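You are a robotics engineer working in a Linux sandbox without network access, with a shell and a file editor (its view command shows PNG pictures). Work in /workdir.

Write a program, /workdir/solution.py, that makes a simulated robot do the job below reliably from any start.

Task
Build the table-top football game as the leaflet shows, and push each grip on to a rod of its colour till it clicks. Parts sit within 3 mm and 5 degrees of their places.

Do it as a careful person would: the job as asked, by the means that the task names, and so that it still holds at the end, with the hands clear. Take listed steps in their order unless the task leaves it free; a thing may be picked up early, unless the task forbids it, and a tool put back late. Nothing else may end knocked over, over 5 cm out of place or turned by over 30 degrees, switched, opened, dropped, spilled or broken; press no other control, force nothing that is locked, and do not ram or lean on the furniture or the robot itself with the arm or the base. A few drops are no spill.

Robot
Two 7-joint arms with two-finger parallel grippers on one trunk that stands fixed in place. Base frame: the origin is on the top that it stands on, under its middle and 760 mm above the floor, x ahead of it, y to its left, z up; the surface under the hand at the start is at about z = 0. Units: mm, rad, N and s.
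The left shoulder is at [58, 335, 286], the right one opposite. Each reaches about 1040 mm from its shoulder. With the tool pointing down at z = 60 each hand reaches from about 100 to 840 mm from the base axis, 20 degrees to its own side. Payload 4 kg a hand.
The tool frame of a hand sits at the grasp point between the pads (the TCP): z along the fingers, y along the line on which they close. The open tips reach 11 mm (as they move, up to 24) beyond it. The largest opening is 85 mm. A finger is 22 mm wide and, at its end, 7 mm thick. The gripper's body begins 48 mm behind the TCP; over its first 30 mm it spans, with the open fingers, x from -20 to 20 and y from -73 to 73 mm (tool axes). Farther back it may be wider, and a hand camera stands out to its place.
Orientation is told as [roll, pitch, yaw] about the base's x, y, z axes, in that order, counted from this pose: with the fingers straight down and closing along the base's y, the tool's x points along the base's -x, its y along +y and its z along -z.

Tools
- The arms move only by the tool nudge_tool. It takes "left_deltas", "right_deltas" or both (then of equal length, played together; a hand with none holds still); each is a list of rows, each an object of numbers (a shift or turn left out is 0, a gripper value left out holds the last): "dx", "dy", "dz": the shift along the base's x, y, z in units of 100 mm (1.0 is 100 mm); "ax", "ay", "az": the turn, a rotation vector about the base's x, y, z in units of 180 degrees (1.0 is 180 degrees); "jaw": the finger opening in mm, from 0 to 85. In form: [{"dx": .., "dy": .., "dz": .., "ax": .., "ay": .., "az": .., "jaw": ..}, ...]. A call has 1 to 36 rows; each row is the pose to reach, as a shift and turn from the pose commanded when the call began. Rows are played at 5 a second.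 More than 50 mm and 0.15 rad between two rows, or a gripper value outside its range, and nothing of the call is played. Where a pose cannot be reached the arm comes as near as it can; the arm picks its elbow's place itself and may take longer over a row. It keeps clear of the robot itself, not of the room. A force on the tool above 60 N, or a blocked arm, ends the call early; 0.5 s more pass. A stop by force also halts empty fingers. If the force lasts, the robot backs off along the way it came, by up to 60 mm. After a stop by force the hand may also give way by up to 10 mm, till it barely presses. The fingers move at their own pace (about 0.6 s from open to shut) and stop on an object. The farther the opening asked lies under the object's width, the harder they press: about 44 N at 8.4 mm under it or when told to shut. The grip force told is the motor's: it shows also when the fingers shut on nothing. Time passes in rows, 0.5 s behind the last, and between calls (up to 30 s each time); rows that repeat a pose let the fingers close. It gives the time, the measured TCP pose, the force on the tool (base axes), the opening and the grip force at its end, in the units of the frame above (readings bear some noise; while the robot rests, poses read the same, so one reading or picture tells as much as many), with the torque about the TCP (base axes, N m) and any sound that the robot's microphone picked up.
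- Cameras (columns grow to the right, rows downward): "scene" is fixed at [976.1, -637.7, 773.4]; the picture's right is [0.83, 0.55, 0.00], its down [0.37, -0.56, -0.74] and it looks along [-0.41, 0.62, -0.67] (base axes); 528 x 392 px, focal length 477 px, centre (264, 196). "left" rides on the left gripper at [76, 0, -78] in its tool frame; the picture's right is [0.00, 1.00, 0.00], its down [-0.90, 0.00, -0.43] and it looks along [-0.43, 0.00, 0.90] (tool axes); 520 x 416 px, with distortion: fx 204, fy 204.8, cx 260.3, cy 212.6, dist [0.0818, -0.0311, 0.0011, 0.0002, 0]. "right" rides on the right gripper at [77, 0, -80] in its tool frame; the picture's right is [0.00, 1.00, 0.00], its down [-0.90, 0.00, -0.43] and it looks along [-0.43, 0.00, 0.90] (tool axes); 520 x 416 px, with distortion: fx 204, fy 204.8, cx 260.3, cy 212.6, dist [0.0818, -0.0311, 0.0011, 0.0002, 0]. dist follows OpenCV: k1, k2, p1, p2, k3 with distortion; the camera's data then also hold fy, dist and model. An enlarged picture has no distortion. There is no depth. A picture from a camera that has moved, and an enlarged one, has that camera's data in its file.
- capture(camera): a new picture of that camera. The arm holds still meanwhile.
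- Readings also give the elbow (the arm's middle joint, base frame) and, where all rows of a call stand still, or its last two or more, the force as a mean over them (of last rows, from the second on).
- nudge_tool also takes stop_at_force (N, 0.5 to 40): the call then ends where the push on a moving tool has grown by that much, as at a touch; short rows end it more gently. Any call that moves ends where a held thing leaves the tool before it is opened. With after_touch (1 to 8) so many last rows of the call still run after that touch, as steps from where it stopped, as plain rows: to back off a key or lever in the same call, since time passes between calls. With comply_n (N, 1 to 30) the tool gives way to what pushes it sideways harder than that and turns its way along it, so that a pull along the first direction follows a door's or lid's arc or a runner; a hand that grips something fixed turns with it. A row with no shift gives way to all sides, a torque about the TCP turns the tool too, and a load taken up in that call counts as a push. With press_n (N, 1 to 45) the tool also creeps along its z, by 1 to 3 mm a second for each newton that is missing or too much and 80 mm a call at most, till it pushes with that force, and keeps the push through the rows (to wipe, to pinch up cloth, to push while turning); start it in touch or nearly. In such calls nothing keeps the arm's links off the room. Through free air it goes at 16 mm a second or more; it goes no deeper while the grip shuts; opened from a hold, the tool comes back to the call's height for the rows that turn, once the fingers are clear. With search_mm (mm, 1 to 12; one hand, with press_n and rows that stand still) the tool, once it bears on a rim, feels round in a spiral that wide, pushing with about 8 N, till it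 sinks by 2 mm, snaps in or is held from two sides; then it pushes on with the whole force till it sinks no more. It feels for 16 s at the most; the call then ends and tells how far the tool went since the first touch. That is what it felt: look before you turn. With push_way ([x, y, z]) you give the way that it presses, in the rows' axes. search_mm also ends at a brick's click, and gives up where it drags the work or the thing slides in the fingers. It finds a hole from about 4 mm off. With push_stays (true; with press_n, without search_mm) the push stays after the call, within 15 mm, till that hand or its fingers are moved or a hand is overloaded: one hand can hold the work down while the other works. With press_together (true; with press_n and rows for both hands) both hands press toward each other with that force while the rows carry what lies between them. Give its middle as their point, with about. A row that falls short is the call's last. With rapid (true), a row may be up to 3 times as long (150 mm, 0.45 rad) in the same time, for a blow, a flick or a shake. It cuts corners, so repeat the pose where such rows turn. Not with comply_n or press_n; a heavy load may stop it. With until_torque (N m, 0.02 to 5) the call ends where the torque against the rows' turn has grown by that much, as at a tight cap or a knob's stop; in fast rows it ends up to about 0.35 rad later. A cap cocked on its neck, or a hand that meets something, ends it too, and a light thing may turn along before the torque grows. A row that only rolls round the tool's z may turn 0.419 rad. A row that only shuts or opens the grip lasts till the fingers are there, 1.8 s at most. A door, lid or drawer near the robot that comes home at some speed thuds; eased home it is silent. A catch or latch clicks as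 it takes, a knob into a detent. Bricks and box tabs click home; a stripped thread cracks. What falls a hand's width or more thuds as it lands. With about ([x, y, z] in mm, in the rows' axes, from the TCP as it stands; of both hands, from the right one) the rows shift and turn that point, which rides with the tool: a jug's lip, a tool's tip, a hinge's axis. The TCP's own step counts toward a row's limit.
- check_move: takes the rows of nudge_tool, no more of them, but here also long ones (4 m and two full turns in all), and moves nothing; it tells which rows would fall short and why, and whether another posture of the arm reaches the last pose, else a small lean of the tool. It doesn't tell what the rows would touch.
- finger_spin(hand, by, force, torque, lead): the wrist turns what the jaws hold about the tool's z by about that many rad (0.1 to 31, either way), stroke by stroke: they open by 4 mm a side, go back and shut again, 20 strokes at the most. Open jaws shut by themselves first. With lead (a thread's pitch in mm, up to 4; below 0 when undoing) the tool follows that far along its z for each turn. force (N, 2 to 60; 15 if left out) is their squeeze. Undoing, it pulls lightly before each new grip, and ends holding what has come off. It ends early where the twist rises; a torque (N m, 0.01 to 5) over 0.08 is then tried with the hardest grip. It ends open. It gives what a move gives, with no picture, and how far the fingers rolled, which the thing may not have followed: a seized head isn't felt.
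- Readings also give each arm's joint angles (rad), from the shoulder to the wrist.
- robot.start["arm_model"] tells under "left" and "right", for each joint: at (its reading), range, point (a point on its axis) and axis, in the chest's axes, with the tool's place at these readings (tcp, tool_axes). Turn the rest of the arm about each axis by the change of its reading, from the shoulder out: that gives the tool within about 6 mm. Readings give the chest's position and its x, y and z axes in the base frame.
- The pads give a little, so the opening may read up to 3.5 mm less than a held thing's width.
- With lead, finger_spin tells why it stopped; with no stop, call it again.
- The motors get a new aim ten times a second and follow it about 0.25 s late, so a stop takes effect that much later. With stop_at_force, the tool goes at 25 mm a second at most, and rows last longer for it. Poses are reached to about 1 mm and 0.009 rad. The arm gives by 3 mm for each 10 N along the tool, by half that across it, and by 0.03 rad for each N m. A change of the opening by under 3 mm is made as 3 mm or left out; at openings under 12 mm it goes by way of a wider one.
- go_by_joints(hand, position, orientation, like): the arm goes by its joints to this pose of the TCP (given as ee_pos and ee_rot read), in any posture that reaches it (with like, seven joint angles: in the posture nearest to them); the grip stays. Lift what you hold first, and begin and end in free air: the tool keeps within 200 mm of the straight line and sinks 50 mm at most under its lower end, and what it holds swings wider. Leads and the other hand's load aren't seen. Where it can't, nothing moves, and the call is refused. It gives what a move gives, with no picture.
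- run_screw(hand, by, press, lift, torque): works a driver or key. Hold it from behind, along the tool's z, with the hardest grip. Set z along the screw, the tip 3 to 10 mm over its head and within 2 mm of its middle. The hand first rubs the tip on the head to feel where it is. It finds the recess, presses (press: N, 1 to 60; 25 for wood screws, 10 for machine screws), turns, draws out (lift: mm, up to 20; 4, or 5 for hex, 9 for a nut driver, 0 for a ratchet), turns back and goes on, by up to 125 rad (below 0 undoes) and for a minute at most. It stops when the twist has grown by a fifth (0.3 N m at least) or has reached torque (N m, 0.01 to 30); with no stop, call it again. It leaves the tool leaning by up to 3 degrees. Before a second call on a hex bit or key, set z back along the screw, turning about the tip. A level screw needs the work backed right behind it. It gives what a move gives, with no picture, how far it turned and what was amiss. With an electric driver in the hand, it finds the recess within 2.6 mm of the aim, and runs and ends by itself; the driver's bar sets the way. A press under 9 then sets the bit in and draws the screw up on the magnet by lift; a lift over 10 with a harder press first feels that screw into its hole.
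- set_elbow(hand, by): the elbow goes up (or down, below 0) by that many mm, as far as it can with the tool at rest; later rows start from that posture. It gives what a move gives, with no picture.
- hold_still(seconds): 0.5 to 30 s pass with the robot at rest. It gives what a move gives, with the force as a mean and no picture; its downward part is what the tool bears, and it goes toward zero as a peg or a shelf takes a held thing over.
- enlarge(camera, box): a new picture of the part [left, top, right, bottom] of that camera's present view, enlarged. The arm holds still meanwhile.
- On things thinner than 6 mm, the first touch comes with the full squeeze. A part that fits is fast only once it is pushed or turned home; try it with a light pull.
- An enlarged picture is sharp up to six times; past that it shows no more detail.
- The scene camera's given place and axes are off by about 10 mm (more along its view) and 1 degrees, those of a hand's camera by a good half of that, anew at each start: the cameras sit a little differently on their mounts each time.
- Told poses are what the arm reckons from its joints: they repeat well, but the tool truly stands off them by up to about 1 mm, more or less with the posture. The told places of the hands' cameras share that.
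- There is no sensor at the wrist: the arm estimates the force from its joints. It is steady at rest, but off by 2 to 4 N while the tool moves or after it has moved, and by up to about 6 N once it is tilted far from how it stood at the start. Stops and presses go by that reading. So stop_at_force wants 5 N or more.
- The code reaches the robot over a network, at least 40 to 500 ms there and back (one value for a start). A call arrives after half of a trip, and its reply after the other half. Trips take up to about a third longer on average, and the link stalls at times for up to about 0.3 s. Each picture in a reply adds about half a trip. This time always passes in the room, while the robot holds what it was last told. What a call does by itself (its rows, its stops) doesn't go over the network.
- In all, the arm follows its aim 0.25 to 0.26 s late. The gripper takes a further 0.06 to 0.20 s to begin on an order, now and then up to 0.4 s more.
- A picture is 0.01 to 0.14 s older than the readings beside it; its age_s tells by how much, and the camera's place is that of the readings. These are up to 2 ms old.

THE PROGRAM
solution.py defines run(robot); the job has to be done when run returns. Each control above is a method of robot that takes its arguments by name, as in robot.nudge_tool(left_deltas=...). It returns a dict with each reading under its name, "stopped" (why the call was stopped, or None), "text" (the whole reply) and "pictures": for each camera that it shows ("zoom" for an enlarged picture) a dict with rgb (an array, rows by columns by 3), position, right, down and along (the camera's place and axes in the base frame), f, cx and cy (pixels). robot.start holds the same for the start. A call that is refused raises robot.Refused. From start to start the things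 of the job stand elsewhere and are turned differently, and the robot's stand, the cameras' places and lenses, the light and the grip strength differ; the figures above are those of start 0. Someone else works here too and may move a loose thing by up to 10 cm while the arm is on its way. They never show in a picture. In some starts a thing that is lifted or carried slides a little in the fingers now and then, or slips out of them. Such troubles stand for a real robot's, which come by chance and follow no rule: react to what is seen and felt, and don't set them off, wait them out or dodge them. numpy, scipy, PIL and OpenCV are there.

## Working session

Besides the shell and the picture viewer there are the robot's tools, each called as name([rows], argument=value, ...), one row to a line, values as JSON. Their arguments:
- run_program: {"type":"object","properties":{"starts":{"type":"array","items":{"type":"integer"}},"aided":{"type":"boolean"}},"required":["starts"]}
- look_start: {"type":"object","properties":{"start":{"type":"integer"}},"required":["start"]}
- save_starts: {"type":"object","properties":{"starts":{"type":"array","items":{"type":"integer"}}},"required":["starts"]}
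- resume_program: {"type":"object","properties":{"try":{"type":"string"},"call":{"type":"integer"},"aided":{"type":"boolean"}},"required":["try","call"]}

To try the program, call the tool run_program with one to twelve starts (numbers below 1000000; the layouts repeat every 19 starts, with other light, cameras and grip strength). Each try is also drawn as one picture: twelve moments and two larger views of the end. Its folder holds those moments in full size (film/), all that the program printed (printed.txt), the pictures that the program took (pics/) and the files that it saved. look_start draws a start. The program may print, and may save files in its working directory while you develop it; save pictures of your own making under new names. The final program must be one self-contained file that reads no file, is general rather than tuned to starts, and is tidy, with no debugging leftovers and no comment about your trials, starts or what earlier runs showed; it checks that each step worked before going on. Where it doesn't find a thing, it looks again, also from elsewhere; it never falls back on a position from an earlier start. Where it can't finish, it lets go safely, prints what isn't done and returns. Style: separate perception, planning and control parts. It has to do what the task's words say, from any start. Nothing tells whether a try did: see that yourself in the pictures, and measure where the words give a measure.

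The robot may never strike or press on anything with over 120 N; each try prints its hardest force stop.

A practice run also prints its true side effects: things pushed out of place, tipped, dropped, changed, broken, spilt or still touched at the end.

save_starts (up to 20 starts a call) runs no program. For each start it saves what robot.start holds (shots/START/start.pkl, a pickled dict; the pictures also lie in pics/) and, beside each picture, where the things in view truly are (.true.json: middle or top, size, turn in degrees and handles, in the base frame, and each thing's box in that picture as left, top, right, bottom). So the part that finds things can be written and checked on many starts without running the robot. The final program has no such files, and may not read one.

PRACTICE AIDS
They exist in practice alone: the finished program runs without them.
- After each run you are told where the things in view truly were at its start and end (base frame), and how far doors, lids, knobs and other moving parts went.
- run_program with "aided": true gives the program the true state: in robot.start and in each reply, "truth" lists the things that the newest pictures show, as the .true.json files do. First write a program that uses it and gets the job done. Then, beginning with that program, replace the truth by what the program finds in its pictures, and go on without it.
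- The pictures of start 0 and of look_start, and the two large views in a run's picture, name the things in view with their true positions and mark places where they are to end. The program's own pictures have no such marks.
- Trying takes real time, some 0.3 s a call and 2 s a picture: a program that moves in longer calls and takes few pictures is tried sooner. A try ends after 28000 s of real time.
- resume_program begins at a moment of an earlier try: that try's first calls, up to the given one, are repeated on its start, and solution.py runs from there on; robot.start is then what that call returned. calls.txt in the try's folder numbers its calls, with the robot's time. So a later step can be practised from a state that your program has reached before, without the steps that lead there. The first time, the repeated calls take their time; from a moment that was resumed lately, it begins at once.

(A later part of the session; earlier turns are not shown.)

```bash
cd /workdir && cat src/h_planner.py src/h_tchooser.py
```

```text
# ---- Postures and ways -----------------------------------------------------------------

Station = namedtuple("Station", "tool posture")
Load = namedtuple("Load", "thing held width origin")  # a thing in the fingers: its pose in the tool's axes, and where it lay
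STAND_OFF = shift(z=-95)  # from a grasp to the place from which the hand looks at it
RELEASE = 8.0  # how far the fingers open to let a thing go
TIGHT = -1.5  # the room at which the fingers have used up a thing's margin


def hover_height(kind):
    """How far above its seat a part is brought before it is set down."""
    return 60 if kind is GOAL else 70 if kind in RODS else 45


class Planner:
    """Finds postures, viewpoints and ways that the arms can reach and that touch nothing."""

    def __init__(self, start, table):
        self.arms = {side: Arm(start["arm_model"][side], start) for side in SIDES}
        self.stands = [Thing(STAND, shift(*arm.points[0, :2])) for arm in self.arms.values()]
        self.stands += [Thing(STAND, shift(z=z)) for z in (0, 350, 700)]
        self.table = table
        self.ceiling = 0.0  # while the table is not known, the hands stay above this height

    def reach(self, side, groups):
        """For groups of tool poses: a posture for each pose, and a cost that is infinite out of reach."""
        groups = np.asarray(groups)
        arm, (count, size) = self.arms[side], groups.shape[:2]
        costs, postures = np.full(count, np.inf), np.zeros((count, size, 7))
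        wrists = groups[..., :3, :3] @ arm.wrist + groups[..., :3, 3]
        near = (np.linalg.norm(wrists - arm.shoulder, axis=-1) < arm.LENGTH).all(1)
        for rank, swivel in enumerate(arm.SWIVELS if near.any() else ()):
            found, usable = (value.reshape(near.sum(), size, -1) for value in arm.solve(groups[near].reshape(-1, 4, 4), swivel))
            cost = 0.15 * rank + 3 * np.maximum(0.25 - arm.slack(found).min(1), 0)
            cost[~usable.all((1, 2)) | (np.ptp(found, axis=1).max(1) > 1.5)] = np.inf
            better = cost < costs[near]
            rows = np.flatnonzero(near)[better]
            costs[rows], postures[rows] = cost[better], found[better]
        lean = np.degrees(np.arccos(np.clip(-groups[:, 0, 2, 2], -1, 1)))
        return postures, costs + lean / 60 + (lean / 35) ** 2

    def station(self, side, tool):
        postures, costs = self.reach(side, [[tool]])
        if not np.isfinite(costs[0]):
            raise Trouble(f"the {side} hand cannot reach {tool[:3, 3].round()}")
        return Station(tool, postures[0, 0])

    def gaps(self, side, tools, postures, opening, ignore=(), load=None, other=None):
        """For each pose, the least room that is left round the arm, the hand and its load."""
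        tools, (centres, radii) = np.asarray(tools), hand_spheres(opening)
        things = self.table.besides(*ignore, load and load.thing)
        if load is not None:
            points = apply(load.held, np.vstack([box.edge_points(8) for box in load.thing.kind.boxes]))
            centres, radii = np.vstack([points, centres]), np.r_[np.zeros(len(points)), radii]
        hand, (links, link_radii) = spread(tools, centres), self.arms[side].spheres(postures)
        room = np.minimum(room_left(hand, radii, things + self.stands), 20 * room_left(links, link_radii + 2, things))
        room = np.minimum(room, (hand[..., 2] - radii).min(1) - self.ceiling - 1.2)
        return room if other is None else np.minimum(room, self.gaps_to_other(side, tools, postures, other))

    def gaps_to_other(self, side, tools, postures, other):
        """For each pose, the room that is left to the other arm at its station."""
        def body(arm, poses, bends):
            bulk, (links, radii) = np.vstack([hand_bulk(FULLY_OPEN), (0, 0, -20, 42)]), arm.spheres(bends)
            return np.concatenate([links, spread(poses, bulk[:, :3])], 1), np.r_[radii, bulk[:, 3]]

        own, radii = body(self.arms[side], tools, postures)
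        theirs, _ = body(self.arms[opposite(side)], other.tool[None], other.posture[None])
        return (np.linalg.norm(own[:, :, None] - theirs[0], axis=-1) - radii[:, None] - radii).min((1, 2)) - 8

    def can_swing(self, side, start, goal, other):
        """Whether an empty hand has ample room to go between two stations by its joints."""
        postures = np.linspace(start.posture, goal.posture, 24)
        return self.gaps(side, self.arms[side].forward(postures)[2], postures, FULLY_OPEN, other=other).min() > 40

    def route(self, side, start, goal, opening, load=None, other=None):
        """Tool poses along a low, clear way between two stations; None if there is none."""
        arm, ends = self.arms[side], np.array([start.tool[:3, 3], goal.tool[:3, 3]])
        first = arm.solve(start.tool[None], start.posture[2])[0][0]
        for height, slant in itertools.product((0, 130, 170, 220, 280, 340, 400, 460), (0.0, 0.3)):
            shares = np.array([0, slant, 1 - slant, 1])
            marks = ends[0] + shares[:, None] * (ends[1] - ends[0])
            marks[1:3, 2] = np.maximum(marks[1:3, 2], height)
            effort = np.maximum(np.linalg.norm(np.diff(marks, axis=0), axis=1) / 14, np.diff(shares) * np.abs(goal.posture - first).max() / 0.06)
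            steps = np.concatenate([leg + np.arange(n) / n for leg, n in enumerate(np.ceil(effort).astype(int)) if n] + [[3]])
            blend = first + np.interp(steps, range(4), shares)[:, None] * (goal.posture - first)
            tools = arm.forward(blend)[2]
            tools[:, :3, 3] = np.column_stack([np.interp(steps, range(4), column) for column in marks.T])
            tools[0], tools[-1] = start.tool, goal.tool
            postures = arm.solve(tools, blend[:, 2])[0]
            misses = np.linalg.norm(arm.forward(postures)[2][:, :3, 3] - tools[:, :3, 3], axis=1)
            slack = arm.slack(postures)
            if misses.max() > 3 or slack.min() < min(slack[0], 0) - 0.08 or np.abs(np.diff(postures, axis=0)).max(initial=0) > 0.4:
                continue
            room = self.gaps(side, tools, postures, opening, load=load, other=other)
            gone = [np.linalg.norm(tools[:, :3, 3] - end, axis=1) for end in ends]
            if np.all(room >= np.minimum(22, np.minimum(room[0] + 0.3 * gone[0], room[-1] + 0.3 * gone[1])) - 3):
                return list(tools)
        return None

    def viewpoint(self, side, target, height, posture, unlike=()):
        """A station from which the hand's camera sees a point from as nearly above as may be.

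        With other tool poses in unlike, it is one that sees the point quite otherwise than they do."""
        places = [(0, 0, 0)] + list(itertools.product((0.3, 0.55, 0.8, 1.1), range(0, 360, 45), (0.0, 0.5, 1.0)))
        cameras = np.array([shift(*target) @ turn(Z, way) @ shift(-aside * height, 0, height)
                            @ turn(Y, 180 - facing * np.degrees(np.arctan(aside))) for aside, way, facing in places])
        tools = (cameras[:, None] @ [turn(Z, spin) @ inverse(CAMERA_MOUNT) for spin in range(0, 360, 30)]).reshape(-1, 4, 4)

        def sights(poses):
            return spread(np.linalg.inv(poses @ CAMERA_MOUNT), np.array([target]))[:, 0]

        across, down = (sights(tools)[:, :2] / sights(tools)[:, 2:]).T
        tools = tools[(np.abs(across) < 0.6) & (down > -0.5) & (down < 0.1)]
        postures, costs = self.reach(side, tools[:, None])
        costs = 0.4 * costs + np.linalg.norm(tools[:, :2, 3] - target[:2], axis=1) / 150 + 0.3 * np.abs(postures[:, 0] - posture).max(1)
        if len(unlike):
            turned = np.linalg.norm(tools[:, None, :3, :3] - np.array(unlike)[:, :3, :3], axis=(2, 3))
            shifted = np.linalg.norm(sights(tools)[:, None] - sights(np.array(unlike)), axis=2)
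            costs -= (2 * turned + np.minimum(shifted, 250) / 70).min(1)
        else:
            costs += np.linalg.norm(sights(tools)[:, :2], axis=1) / 150
        for index in cheapest(costs):
            if self.gaps(side, tools[index][None], postures[index], FULLY_OPEN)[0] > 25:
                return Station(tools[index], postures[index, 0])
        raise Trouble(f"the {side} hand has no view of {np.round(target)}")

    def room_at(self, side, tools, postures, opening, ignore=()):
        """The least room that the hand has on straight ways from the first of the poses to each of the others."""
        room = self.gaps(side, tools[:1], postures[:1], opening, ignore)[0]
        if room < TIGHT:
            return room
        ways = list(itertools.product(range(1, len(tools)), (0.06, 0.15, 0.3, 0.6, 1.0)))
        path = [between(tools[0], tools[end], share) for end, share in ways]
        bends = np.array([postures[0] + (postures[end] - postures[0]) * share for end, share in ways])
        return min(room, self.gaps(side, path, bends, opening, ignore).min())

    def rest(self, side):
        """Where an idle hand waits."""
        way = 70 if side == "left" else -70
        return self.station(side, shift(*self.arms[side].shoulder[:2], 380) @ turn(Z, way) @ shift(460) @ turn(Z, 180 - 1.3 * way) @ TOOL_DOWN)


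def opposite(side):
    return SIDES[1 - SIDES.index(side)]


def cheapest(costs):
    return np.argsort(costs)[:np.isfinite(costs).sum()]


def spread(poses, points):
    """The same points in each of many poses."""
    return points @ poses[:, :3, :3].transpose(0, 2, 1) + poses[:, None, :3, 3]


def room_left(centres, radii, things):
    """For each row of spheres, how far the nearest one stays outside the margins of the things."""
    room, radii = np.full(centres.shape[:2], 60.0), np.broadcast_to(radii, centres.shape[:2])
    for thing in things:
        near = thing.kind.hull.placed(thing.pose).distance(centres) - radii < 40
        for box in thing.boxes() if near.any() else ():
            room[near] = np.minimum(room[near], box.distance(centres[near]) - radii[near] - thing.kind.margin)
    return room.min(1)


# ---- Hands, grasps and places ----------------------------------------------------------

Carry = namedtuple("Carry", "cost side thing grasp goal brace", defaults=[None])  # brace: the other hand's grasp


class Chooser:
    """Chooses which hand takes which thing, how, and where to."""

    def __init__(self, planner):
        self.planner, self.table = planner, planner.table

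    def stations_at(self, side, kind, places, grasps):
        """For each place and grasp: the tool in the grasp, backed off and lifted, with the postures and the cost."""
        tools = (np.asarray(places)[:, None] @ [grasp.tool for grasp in grasps]).reshape(-1, 4, 4)
        tools = np.stack([tools, tools @ STAND_OFF, moved(tools, (0, 0, hover_height(kind)))], 1)
        postures, costs = self.planner.reach(side, tools)
        return [value.reshape(len(places), len(grasps), *value.shape[1:]) for value in (tools, postures, costs)]

    def holds(self, side, thing, grasps):
        """The grasps by which a hand can take a thing where it lies, each with its cost and the arm's posture."""
        (tools,), (postures,), (costs,) = self.stations_at(side, thing.kind, [thing.pose], grasps)
        for index in np.flatnonzero(np.isfinite(costs)):
            grasp, options = grasps[index], []
            for rank, spare in enumerate(SPARES):
                room = self.planner.room_at(side, tools[index], postures[index], round(grasp.width + spare), [thing])
                if room > TIGHT:
                    options.append((0.3 * rank + 0.8 * max(0.5 - room, 0), spare))
                if not TIGHT - 5 < room < 0.5:
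                    break
            if options:
                cost, spare = min(options)
                yield grasp._replace(opening=grasp.width + spare, cost=grasp.cost + cost + 0.6 * costs[index]), postures[index, 0]

    def carries(self, things, goals, grasps):
        """Ways to take one of some things and set it into one of some poses, the easiest first."""
        options = []
        for thing, side in itertools.product(things, SIDES):
            holds = list(self.holds(side, thing, grasps))
            if holds:
                usable, starts = zip(*holds)
                tools, postures, costs = self.stations_at(side, thing.kind, goals, usable)
                costs += [grasp.cost for grasp in usable] + 0.15 * np.abs(postures[:, :, 0] - starts).max(-1)
                options += [(Carry(costs[n, g], side, thing, usable[g], goals[n]), tools[n, g], postures[n, g])
                            for n, g in np.argwhere(np.isfinite(costs))]
        for carry, tools, postures in sorted(options, key=lambda option: option[0].cost):
            if self.planner.room_at(carry.side, tools, postures, round(carry.grasp.width + RELEASE), [carry.thing]) > 0:
                yield carry

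    def braced(self, carries, rod):
        """Those carries of a grip during which the other hand can hold the rod's short end."""
        holds = {}
        for carry in itertools.islice(carries, 200):
            side = opposite(carry.side)
            if side not in holds:
                holds[side] = sorted(self.holds(side, rod, TAIL_GRASPS), key=lambda hold: hold[0].cost)
            if holds[side]:
                grasps, postures = zip(*holds[side])
                pusher = self.planner.station(carry.side, carry.goal @ carry.grasp.tool)
                room = self.planner.gaps_to_other(side, rod.pose @ [grasp.tool for grasp in grasps], np.array(postures), pusher)
                costs = [grasp.cost for grasp in grasps] + np.maximum(30 - room, 0) / 30 + np.where(room > 5, 0, np.inf)
                if np.isfinite(costs.min()):
                    yield carry._replace(cost=carry.cost + costs.min(), brace=grasps[costs.argmin()])

    def with_route(self, carries):
        """The first of some carries for which there is a clear way; None if there is none."""
        for carry in itertools.islice(carries, 8):
            side, thing, grasp = carry[1:4]
            ends = [self.planner.station(side, moved(where @ grasp.tool, (0, 0, hover_height(thing.kind)))) for where in (thing.pose, carry.goal)]
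            load = Load(thing, inverse(grasp.tool), grasp.width, thing.pose)
            if self.planner.route(side, *ends, round(grasp.width), load, self.planner.rest(opposite(side))):
                return carry
        return None

    def fitting(self, things, goal, rod=None):
        """The best carry that fits one of some things; a grip goes on to a rod. None if there is none."""
        kind = things[0].kind
        carries = self.carries(things, equal_poses(kind, goal), GRASPS[kind])
        if rod is not None:
            carries = sorted(itertools.islice(self.braced(carries, rod), 30), key=lambda carry: carry.cost)
        return self.with_route(carries)

    def relay(self, things, is_good):
        """A carry that sets one of some things down at a free place that a test finds good; None if there is none."""
        for thing in things:
            for spot in itertools.islice(self.free_places(thing), 24):
                carry = self.with_route(self.carries([thing], [spot], shifting_grasps(thing.kind)))
                stand_in = Thing(thing.kind, spot)
                with self.table.supposing(self.table.besides(thing) + [stand_in]):
                    if carry and is_good(stand_in):
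                        return carry
        return None

    def stays_in_reach(self, thing):
        """Whether a hand will get at a thing when its turn has come."""
        fixtures = [other for other in self.table.things if other.kind in (CASE, LEAFLET, HOLDER)]
        with self.table.supposing(fixtures + self.fitted_before(thing.kind)):
            holds = itertools.chain(*(self.holds(side, thing, shifting_grasps(thing.kind)) for side in SIDES))
            return any(grasp.cost < 2.5 for grasp, _ in holds)

    def fitted_before(self, kind):
        """The parts that may be in the case by the time that one of this kind is due."""
        seats = itertools.takewhile(lambda seat: seat.kind is not kind, SEATS)
        parts = [Thing(seat.kind, self.table.case.pose @ seat.pose) for seat in seats]
        return parts + [Thing(kind, part.pose @ GRIP_ON_ROD) for part in parts if kind in GRIPS and part.kind in RODS]

    def free_places(self, thing):
        """Poses on the table, with room round them, in which a thing can be set down; the handiest first."""
        kind, case = thing.kind, self.table.case
        spots = np.array([spot for spot in level_grid(*WORKSPACE, kind.rest, 25.0).reshape(-1, 3)
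                          if cv2.pointPolygonTest(self.table.outline, spot[:2], True) > 0])
        tools = np.array([[shift(*spot[:2], 20) @ turn(Z, 180) @ TOOL_DOWN] for spot in spots])
        effort = sum(np.minimum(self.planner.reach(side, tools)[1], 1.5) for side in SIDES)
        effort += np.linalg.norm(spots - thing.pose[:3, 3], axis=1) / 600
        places = np.array([shift(*spot) @ turn(Z, heading(case.pose[:3, 0]) + angle) for spot in spots for angle in range(0, 360, 90)])
        rims = spread(places, kind.hull.edge_points(25))
        others = self.table.besides(thing) + self.fitted_before(RED_GRIP) + self.planner.stands
        room = np.min([other.kind.hull.placed(other.pose).distance(rims).min(1) for other in others], 0)
        on_top = [all(cv2.pointPolygonTest(self.table.outline, corner[:2], True) > -15 for corner in apply(place, kind.hull.corners()[::2])) for place in places]
        tried = []
        for index in cheapest(effort.repeat(4) - np.minimum(room, 70) / 50 + np.where((room > 25) & on_top, 0, np.inf)):
            if all(max(apart(places[index], other)) > 60 for other in tried):
                tried.append(places[index])
                yield places[index]
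```

```bash
cd /workdir && cat src/i_control.py dev_rec.py devtruth.py devlib.py ed.py
```

```text
# ======================================================================================
# Control
# ======================================================================================

class Link:
    """The line to the robot, with its latest readings."""

    def __init__(self, robot):
        self.robot, self.readings = robot, robot.start

    def call(self, name, **arguments):
        try:
            reply = getattr(self.robot, name)(**arguments)
        except self.robot.Refused as refusal:
            raise Trouble(f"the robot refused {name}: {refusal}") from refusal
        self.readings = {**self.readings, **reply}
        return reply


class Hand:
    """One arm with its fingers and its camera."""

    FAST, SLOW = (42.0, 7.0), (12.0, 3.0)  # mm and degrees for each row

    def __init__(self, link, side):
        self.link, self.side = link, side
        self.lens = {key: link.readings["pictures"][side][key] for key in ("f", "cx", "cy")}
        self.frame = np.array(link.readings["pictures"][side]["rgb"].shape[1::-1])
        self.tool = self.sensed()  # the best knowledge of the tool's pose
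        self.correction = None  # from the camera's told pose to its true one, once that is measured
        self.load = None

    def read(self, name):
        return np.array(self.link.readings[f"{self.side}_{name}"], float)

    def sensed(self):
        return pose(Rotation.from_euler("xyz", self.read("ee_rot")).as_matrix(), self.read("ee_pos")) @ TOOL_DOWN

    def station(self):
        return Station(self.tool, self.read("joint angles"))

    def opening(self):
        return int(np.clip(self.read("width").round(), 0, FULLY_OPEN))

    def row(self, where):
        """The row of a move that takes the tool to a pose."""
        spin = Rotation.from_matrix(where[:3, :3] @ self.tool[:3, :3].T).as_rotvec() / np.pi
        return dict(zip(("dx", "dy", "dz", "ax", "ay", "az"), map(float, np.r_[(where - self.tool)[:3, 3] / 100, spin])))

    def play(self, poses, jaw=None, **options):
        """Plays poses as rows, and gives the last reply."""
        for first in range(0, len(poses), 24):
            rows = [self.row(where) | ({} if jaw is None else {"jaw": float(jaw)}) for where in poses[first:first + 24]]
            where = poses[first:first + 24][-1]
            reply = self.link.call("nudge_tool", **{self.side + "_deltas": rows}, **options)
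            distance, angle = apart(self.sensed(), where)
            arrived = not reply["stopped"] and distance < 3 and angle < 1.2
            self.tool = where if arrived else self.sensed()
            if reply["stopped"] or distance > 25:
                break
        return reply

    def follow(self, path, pace=FAST, jaw=None):
        """Goes along a path, starting and ending gently."""
        path = [self.tool] + list(path)
        marks = np.r_[0, np.cumsum([max(np.divide(apart(a, b), pace)) + 1e-6 for a, b in zip(path, path[1:])])]
        count = int(marks[-1]) + 3
        steps = np.minimum(np.minimum(np.arange(1, count + 1), np.arange(count, 0, -1)) * 0.35, 1)
        shares = np.interp(np.cumsum(steps) / steps.sum() * marks[-1], marks, range(len(path)))
        legs = np.minimum(shares.astype(int), len(path) - 2)
        reply = self.play([between(path[leg], path[leg + 1], share - leg) for leg, share in zip(legs, shares)], jaw)
        distance, angle = apart(self.tool, path[-1])
        if reply["stopped"] or distance > 6 or angle > 3:
            raise Trouble(f"the {self.side} hand did not get to {path[-1][:3, 3].round()}: {reply['stopped'] or 'out of reach'}")

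    def feel_to(self, goal, force=9.0, step=5.0, **options):
        """Goes straight to a pose, but stops at a touch; tells whether it got there."""
        count = int(max(np.divide(apart(self.tool, goal), (step, 2.0)))) + 1
        reply = self.play([between(self.tool, goal, (row + 1) / count) for row in range(count)], stop_at_force=force, **options)
        return not reply["stopped"] and apart(self.tool, goal)[0] < 3

    def set_fingers(self, opening):
        self.play([self.tool], jaw=np.clip(opening, 0, FULLY_OPEN))

    def go_by_joints(self, station):
        angles = Rotation.from_matrix((station.tool @ TOOL_DOWN)[:3, :3]).as_euler("xyz")
        self.link.call("go_by_joints", hand=self.side, position=station.tool[:3, 3].tolist(),
                       orientation=angles.tolist(), like=station.posture.tolist())
        self.tool = self.sensed()

    def raise_elbow(self):
        self.link.call("set_elbow", hand=self.side, by=300)

    def look(self, points=None, margin=12.0):
        """A view that is enlarged just so far that it holds the points; without points, the widest view."""
        correction = np.eye(4) if self.correction is None else self.correction
        low, high = np.zeros(2), self.frame
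        if points is not None:
            local = apply(inverse(self.tool @ CAMERA_MOUNT @ correction), points)
            scale = self.lens["f"] / np.maximum(local[:, 2:], 20)
            pixels = local[:, :2] * scale + (self.lens["cx"], self.lens["cy"])
            low, high = np.clip([(pixels - margin * scale).min(0), (pixels + margin * scale).max(0)], 0, self.frame)
        half = self.frame * np.clip(((high - low) / self.frame).max(), 1 / 6, 1) / 2
        middle = np.clip((low + high) / 2, half, self.frame - half)
        reply = self.link.call("enlarge", camera=self.side, box=[int(round(edge)) for edge in np.r_[middle - half, middle + half]])
        view = View(reply["pictures"]["zoom"], correction)
        self.tool = view.told @ inverse(CAMERA_MOUNT)
        view.hidden = view.cover([apply(self.tool, solid) for solid in hand_solids(self.opening())], 4 if self.correction is None else 0.5)
        return view


class Crew:
    """Both hands, moved along ways that the planner finds clear."""

    def __init__(self, link, planner):
        self.link, self.planner = link, planner
        self.hands = {side: Hand(link, side) for side in SIDES}

    def alone(self, side):
        """One hand, with the other out of its way."""
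        self.park(self.hands[opposite(side)])
        return self.hands[side]

    def park(self, hand):
        self.travel(hand, self.planner.rest(hand.side))

    def travel(self, hand, goal):
        start, other = hand.station(), self.hands[opposite(hand.side)].station()
        if max(apart(start.tool, goal.tool)) < 2:
            return
        if hand.load is None and self.planner.can_swing(hand.side, start, goal, other):
            with contextlib.suppress(Trouble):
                return hand.go_by_joints(goal)
        path = self.planner.route(hand.side, hand.station(), goal, hand.opening(), hand.load, other)
        if path is None:
            raise Trouble(f"the {hand.side} hand has no clear way to {goal.tool[:3, 3].round()}")
        hand.follow(path)
        if abs(hand.station().posture[2] - goal.posture[2]) > 0.6:
            hand.raise_elbow()

    def move_both(self, aims, rows=1):
        """Takes both hands to poses nearby at once."""
        deltas = {hand.side + "_deltas": [hand.row(between(hand.tool, aim, (row + 1) / rows)) for row in range(rows)] for hand, aim in aims.items()}
        reply = self.link.call("nudge_tool", **deltas)
        for hand, aim in aims.items():
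            hand.tool = hand.sensed() if reply["stopped"] else aim
        return reply

    def press_home(self, pusher, holder, way, limit):
        """One hand pushes along a way and the other holds against it, till it clicks; tells whether it did.

        The arms bend under the load, so each step aims further by as much as the hands have given way."""
        wanted = {hand: hand.sensed() for hand in (pusher, holder)}
        unloaded, clicked = pusher.read("ft_force"), False
        for _ in range(40):
            aims = {}
            for hand, where in wanted.items():
                offset = (where - hand.sensed())[:3, 3]
                if hand is pusher:
                    offset += way * (3 - offset @ way)
                aims[hand] = pose(where[:3, :3] @ hand.sensed()[:3, :3].T @ hand.tool[:3, :3], hand.tool[:3, 3] + offset)
            reply = self.move_both(aims)
            clicked = "snap" in reply["text"] or "click" in reply["text"]
            if clicked or reply["stopped"] or (unloaded - pusher.read("ft_force")) @ way > limit:
                break
        self.move_both({hand: hand.sensed() for hand in wanted}, rows=4)
        return clicked




# ---- development only: recording ----
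import pickle as _pickle, traceback as _tb, sys as _sys, time as _time
np.set_printoptions(precision=2, suppress=True, linewidth=220)
KINDS = {k.name: k for k in (CASE,) + tuple(STOCK)}
class Recorder:
    def __init__(s, robot):
        s._r = robot; s.start = robot.start; s.Refused = robot.Refused; s.log = []; s.meta = {}; s.fits = []; s.seen = {}; s.note(robot.start)
    def note(s, reply):
        if reply.get('truth'):
            s.newest = reply['truth']
            for t in s.newest: s.seen[t['name'], tuple(t['centre'])] = t
    newest = []
    def __getattr__(s, name):
        def call(**kw):
            try: reply = getattr(s._r, name)(**kw)
            except s.Refused as e:
                s.log.append((name, kw, str(e))); print('   [%d] REFUSED' % len(s.log), name, str(e)[:150]); raise
            slim = dict(reply)
            if name in ('enlarge', 'capture'):
                slim['pictures'] = {k: {**p, 'rgb': cv2.imencode('.png', np.ascontiguousarray(p['rgb']))[1].tobytes()} for k, p in slim['pictures'].items()}
            else: slim.pop('pictures', None)
            s.log.append((name, kw, slim)); s.note(reply)
            extra = [l for l in reply['text'].split('\n') if l.strip() and not l.startswith(('time', 'left_', 'right_', 'chest', 'truth', 'Pic', 'pic', 'left joints allow', 'right joints allow'))]
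            if reply['stopped'] or (extra and name not in ('enlarge', 'capture', 'set_elbow')): print('   [%d %s]' % (len(s.log), name), reply['stopped'], '|', ' / '.join(extra)[:200])
            return reply
        return call
    def save(s):
        if not hasattr(s._r, 'replaying') or s._r.replaying is not True: _pickle.dump(dict(start=s.start, log=s.log, meta=s.meta, fits=s.fits), open('rec.pkl', 'wb'))
def terr(kind, p, truth=None):
    c = [(t, truth_pose(t)[1]) for t in (REC.newest if truth is None else truth) if truth_pose(t)[0] is kind]
    if not c: return '(?)'
    e, t = min(c, key=lambda t: np.linalg.norm(t[1][:3, 3] - p[:3, 3])); d = inverse(t) @ p; a = heading(d[:3, 0])
    if kind in STRIPS + (HOLDER,): a = (a + 90) % 180 - 90
    return '(%.1f %.1f %.1f|%.1f%s)' % (*d[:3, 3], a, '' if e['tilt'] in (0, 90) else ' tilt %s' % e['tilt'])
def _hooks():
    global fit, solve_mount, take_stock
    fit0, look0, mount0, stock0, insist0, take0, lower0, press0 = fit, Hand.look, solve_mount, take_stock, Builder.insist, Builder.take, Builder.lower, Crew.press_home
    def fit(view, kind, start, leeway, cover=(), reaches=(5, 3, 1.5, 0.8, 0.6)):
        f = fit0(view, kind, start, leeway, cover, reaches); fr = _sys._getframe(1)
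        while fr.f_code.co_name.startswith('<'): fr = fr.f_back
        who = fr.f_code.co_name
        if who != 'best_fit':
            REC.fits.append(dict(call=getattr(view, 'call', 0), who=who, kind=kind.name, start=start, leeway=tuple(leeway), cover=[tuple(b) for b in cover], reaches=reaches, pose=f.pose, support=f.support, seen=f.seen))
            if who != 'calibrate' or f.support < 0.9: print('  %3d %-12s %-16s s%.2f v%.2f d%s err%s' % (getattr(view, 'call', 0), who, kind.name, f.support, f.seen, (to_vector(inverse(start) @ f.pose) * [1, 1, 1, 57.3, 57.3, 57.3]).round(1), terr(kind, f.pose)))
        return f
    def look(h, *a, **k):
        v = look0(h, *a, **k); v.call = len(REC.log); fr = _sys._getframe(1)
        REC.meta[v.call] = dict(tag=fr.f_code.co_name, side=h.side, opening=h.opening(), correction=h.correction); return v
    def solve_mount(v, f):
        r = mount0(v, f); print('  mount', to_vector(r[0]) * [1, 1, 1, 1e3, 1e3, 1e3], 'miss %.1f' % r[2], terr(CASE, r[1])); return r
    def take_stock(views, known, wanted):
        L = stock0(views, known, wanted); T = [t for v in views for t in REC.log[v.call - 1][2].get('truth', [])]
        REC.meta['stock', len(REC.log)] = dict(calls=[v.call for v in views], known=[(t.kind.name, t.pose) for t in known], wanted={k.name: n for k, n in wanted.items()})
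        print('  stock', ' '.join(t.kind.name.replace(' ', '')[:7] + terr(t.kind, t.pose, T) for t in L)); return L
    def insist(b, name, step):
        print('==', name, 'call', len(REC.log), 't %.0f' % b.crew.link.readings['time']); return insist0(b, name, step)
    def take(b, choose):
        h, c = take0(b, choose); print('  took', h.side, 'cost %.1f lean %.0f open +%.0f width %.1f' % (c.cost, np.degrees(np.arccos(min(1, -h.tool[2, 2]))), c.grasp.opening - c.grasp.width, h.read('width')), 'to', c.goal[:3, 3].round()); return h, c
    def lower(b, h, goal, depth):
        aim = goal @ inverse(h.load.held); r = lower0(b, h, goal, depth); print('  lower', r, (h.sensed() - aim)[:3, 3], h.read('ft_force')); return r
    def press(c, p, h, way, limit):
        n = len(REC.log); r = press0(c, p, h, way, limit)
        print('  press', r, ' '.join('%.0f' % (-np.dot(x[2][p.side + '_ft_force'], way)) for x in REC.log[n:])); return r
    Hand.look, Builder.insist, Builder.take, Builder.lower, Crew.press_home = look, insist, take, lower, press
_hooks(); _run0 = run
def run(robot):
    global REC
    REC = Recorder(robot); t0 = _time.process_time()
    try: _run0(REC)
    except Exception: print(_tb.format_exc()[-1500:])
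    print('calls', len(REC.log), 'cpu %.0f' % (_time.process_time() - t0))
    REC.save()
def truth_pose(t):
    """(kind, pose) in my frames from a truth entry (upright things only)"""
    n=t['name']; c=np.array(t['centre'],float); yaw=t['yaw']
    if 'case' in n: return CASE,shift(c[0],c[1],0)@turn(Z,yaw)
    if 'leaflet' in n: return LEAFLET,shift(c[0],c[1],0)@turn(Z,yaw-90)@shift(96.5)
    if 'holder' in n: return HOLDER,shift(c[0],c[1],0)@turn(Z,yaw-90)
    for k in RODS:
        if k.name==n: return k,shift(*c)@turn(Z,yaw-90)@shift(-10,0,9)
    for k in GRIPS:
        if k.name==n: return k,shift(*c)@turn(Z,yaw-90)
    for k in STRIPS+(GOAL,):
        if k.name==n: return k,shift(*c)@turn(Z,yaw)
    return None,None
import glob,pickle,time,json,sys
for f in sorted(glob.glob('/workdir/src/[a-z]_*.py')): exec(compile(open(f).read(),f,'exec'))
exec(open('/workdir/devtruth.py').read())
np.set_printoptions(precision=2,suppress=True,linewidth=220)
def rec(n,s='*'): return pickle.load(open(glob.glob(f'/workdir/runs/{int(n):03d}_start{s}/rec.pkl')[0],'rb'))
def unpack(p): return {**p,'rgb':cv2.imdecode(np.frombuffer(p['rgb'],np.uint8),1)}
def pic(R,k): return unpack(next(iter(R['log'][k-1][2]['pictures'].values())))
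def view_of(R,k,corr=None):
    m=R['meta'].get(k,{}); c=corr if corr is not None else m.get('correction'); v=View(pic(R,k),np.eye(4) if c is None else c)
    if 'side' in m: v.tool=v.told@inverse(CAMERA_MOUNT); v.hidden=v.cover([apply(v.tool,s) for s in hand_solids(m['opening'])],0.5)
    return v
def canvas(R,k,s=1): return cv2.resize(pic(R,k)['rgb'][:,:,::-1],None,fx=s,fy=s,interpolation=cv2.INTER_CUBIC)
def dots(im,v,pts,col,s=1,r=0):
    for p in v.project(pts)[0]:
        if np.abs(p).max()<5000: cv2.circle(im,tuple(int(round(x)) for x in (p+0.5)*s-0.5),r,col,-1)
def sheet(ims,cols,name='a'):
    h=max(i.shape[0] for i in ims); w=max(i.shape[1] for i in ims)
    ims=[cv2.copyMakeBorder(i,0,h-i.shape[0],0,w-i.shape[1],0) for i in ims]
    while len(ims)%cols: ims.append(np.zeros_like(ims[0]))
    cv2.imwrite(f'/workdir/v/{name}.png',np.vstack([np.hstack(ims[i:i+cols]) for i in range(0,len(ims),cols)]))
KINDS = {k.name: k for k in (CASE,STAND) + tuple(STOCK)}
def terr(kind, p, truth):
    c = [(t, truth_pose(t)[1]) for t in truth if truth_pose(t)[0] is kind]
    if not c: return '(?)'
    e, t = min(c, key=lambda t: np.linalg.norm(t[1][:3, 3] - p[:3, 3])); d = inverse(t) @ p; a = heading(d[:3, 0])
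    if kind in STRIPS + (HOLDER,): a = (a + 90) % 180 - 90
    return '(%.1f %.1f %.1f|%.1f%s)' % (*d[:3, 3], a, '' if e['tilt'] in (0, 90) else ' tilt %s' % e['tilt'])
def stocks(R):
    for k,m in R['meta'].items():
        if isinstance(k,tuple):
            yield k[1],[view_of(R,c) for c in m['calls']],[Thing(KINDS[n],p) for n,p in m['known']],{KINDS[n]:c for n,c in m['wanted'].items()},[t for c in m['calls'] for t in R['log'][c-1][2].get('truth',[])]
def refit(R,f,**k):
    a=dict(view=view_of(R,f['call']),kind=KINDS[f['kind']],start=f['start'],leeway=Leeway(*f['leeway']),cover=[Box(*b) for b in f['cover']],reaches=f['reaches']); a.update(k); return fit(**a)
def overlay(R,call,kind,where,cover=(),s=1.5):
    v=view_of(R,call); im=canvas(R,call,s); G=outline_samples(v,kind,where)
    if len(kind.lines): G.append((*line_samples(v,kind,where),'line'))
    for p,n,c in G:
        if len(p):
            o=measure_offsets(v,p,n,c,0.6); hid=(v.read(v.hidden,v.project(p)[0],1.0)>0.1)|v.blocked(p,cover)
            dots(im,v,p[~hid&np.isfinite(o)],(0,255,0),s,1); dots(im,v,p[~hid&~np.isfinite(o)],(255,0,255),s,1); dots(im,v,p[hid],(128,128,128),s,0)
    cv2.putText(im,str(call),(5,20),0,0.7,(0,255,255),2); return im
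def state(a):
    """a Builder (present code) in the state that replay.py saved"""
    import os,subprocess,types
    f='v/state_%s.pkl'%a.replace(':','_')
    if not os.path.exists(f): subprocess.run([sys.executable,'replay.py',a])
    S=pickle.load(open(f,'rb')); B=Builder(types.SimpleNamespace(start=S['start'])); T=B.table; B.crew.link.readings={**B.crew.link.readings,**S['readings']}
    T.things=[Thing(KINDS[n],p) for n,p,_ in S['things']]; T.outline=S['outline']; T.case=next((t for t in T.things if t.kind is CASE),None)
    for t,(_,_,b) in zip(T.things,S['things']): t.base=None if b is None else T.things[b]
    for s,h in S['hands'].items():
        H=B.crew.hands[s]; H.tool,H.correction=h['tool'],h['correction']; H.load=h['load'] and Load(T.things[h['load'][0]],*h['load'][1:])
    return B
def why_route(P,side,start,goal,opening,load=None,other=None):
    g0=P.gaps
    def gaps(side,tools,postures,opening,ignore=(),load=None,other=None):
        r=g0(side,tools,postures,opening,ignore,load,other); print('  room',r.round().astype(int)[:60], 'other', P.gaps_to_other(side,np.asarray(tools),postures,other).min() if other else '', 'zmax',np.asarray(tools)[:,2,3].max().round()); return r
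    P.gaps=gaps; r=P.route(side,start,goal,opening,load,other); del P.gaps; print('route',r is not None)
def sub(p,a,b):
    p=p if '.' in p else __import__('glob').glob('/workdir/src/%s*.py'%p)[0]
    s=open(p).read(); assert s.count(a)==1,(p,s.count(a),a); open(p,'w').write(s.replace(a,b))
def cut(p,a,z,b):
    p=p if '.' in p else __import__('glob').glob('/workdir/src/%s*.py'%p)[0]
    s=open(p).read(); i=s.index(a); j=s.index(z,i) if z else len(s); open(p,'w').write(s[:i]+b+s[j:])
```

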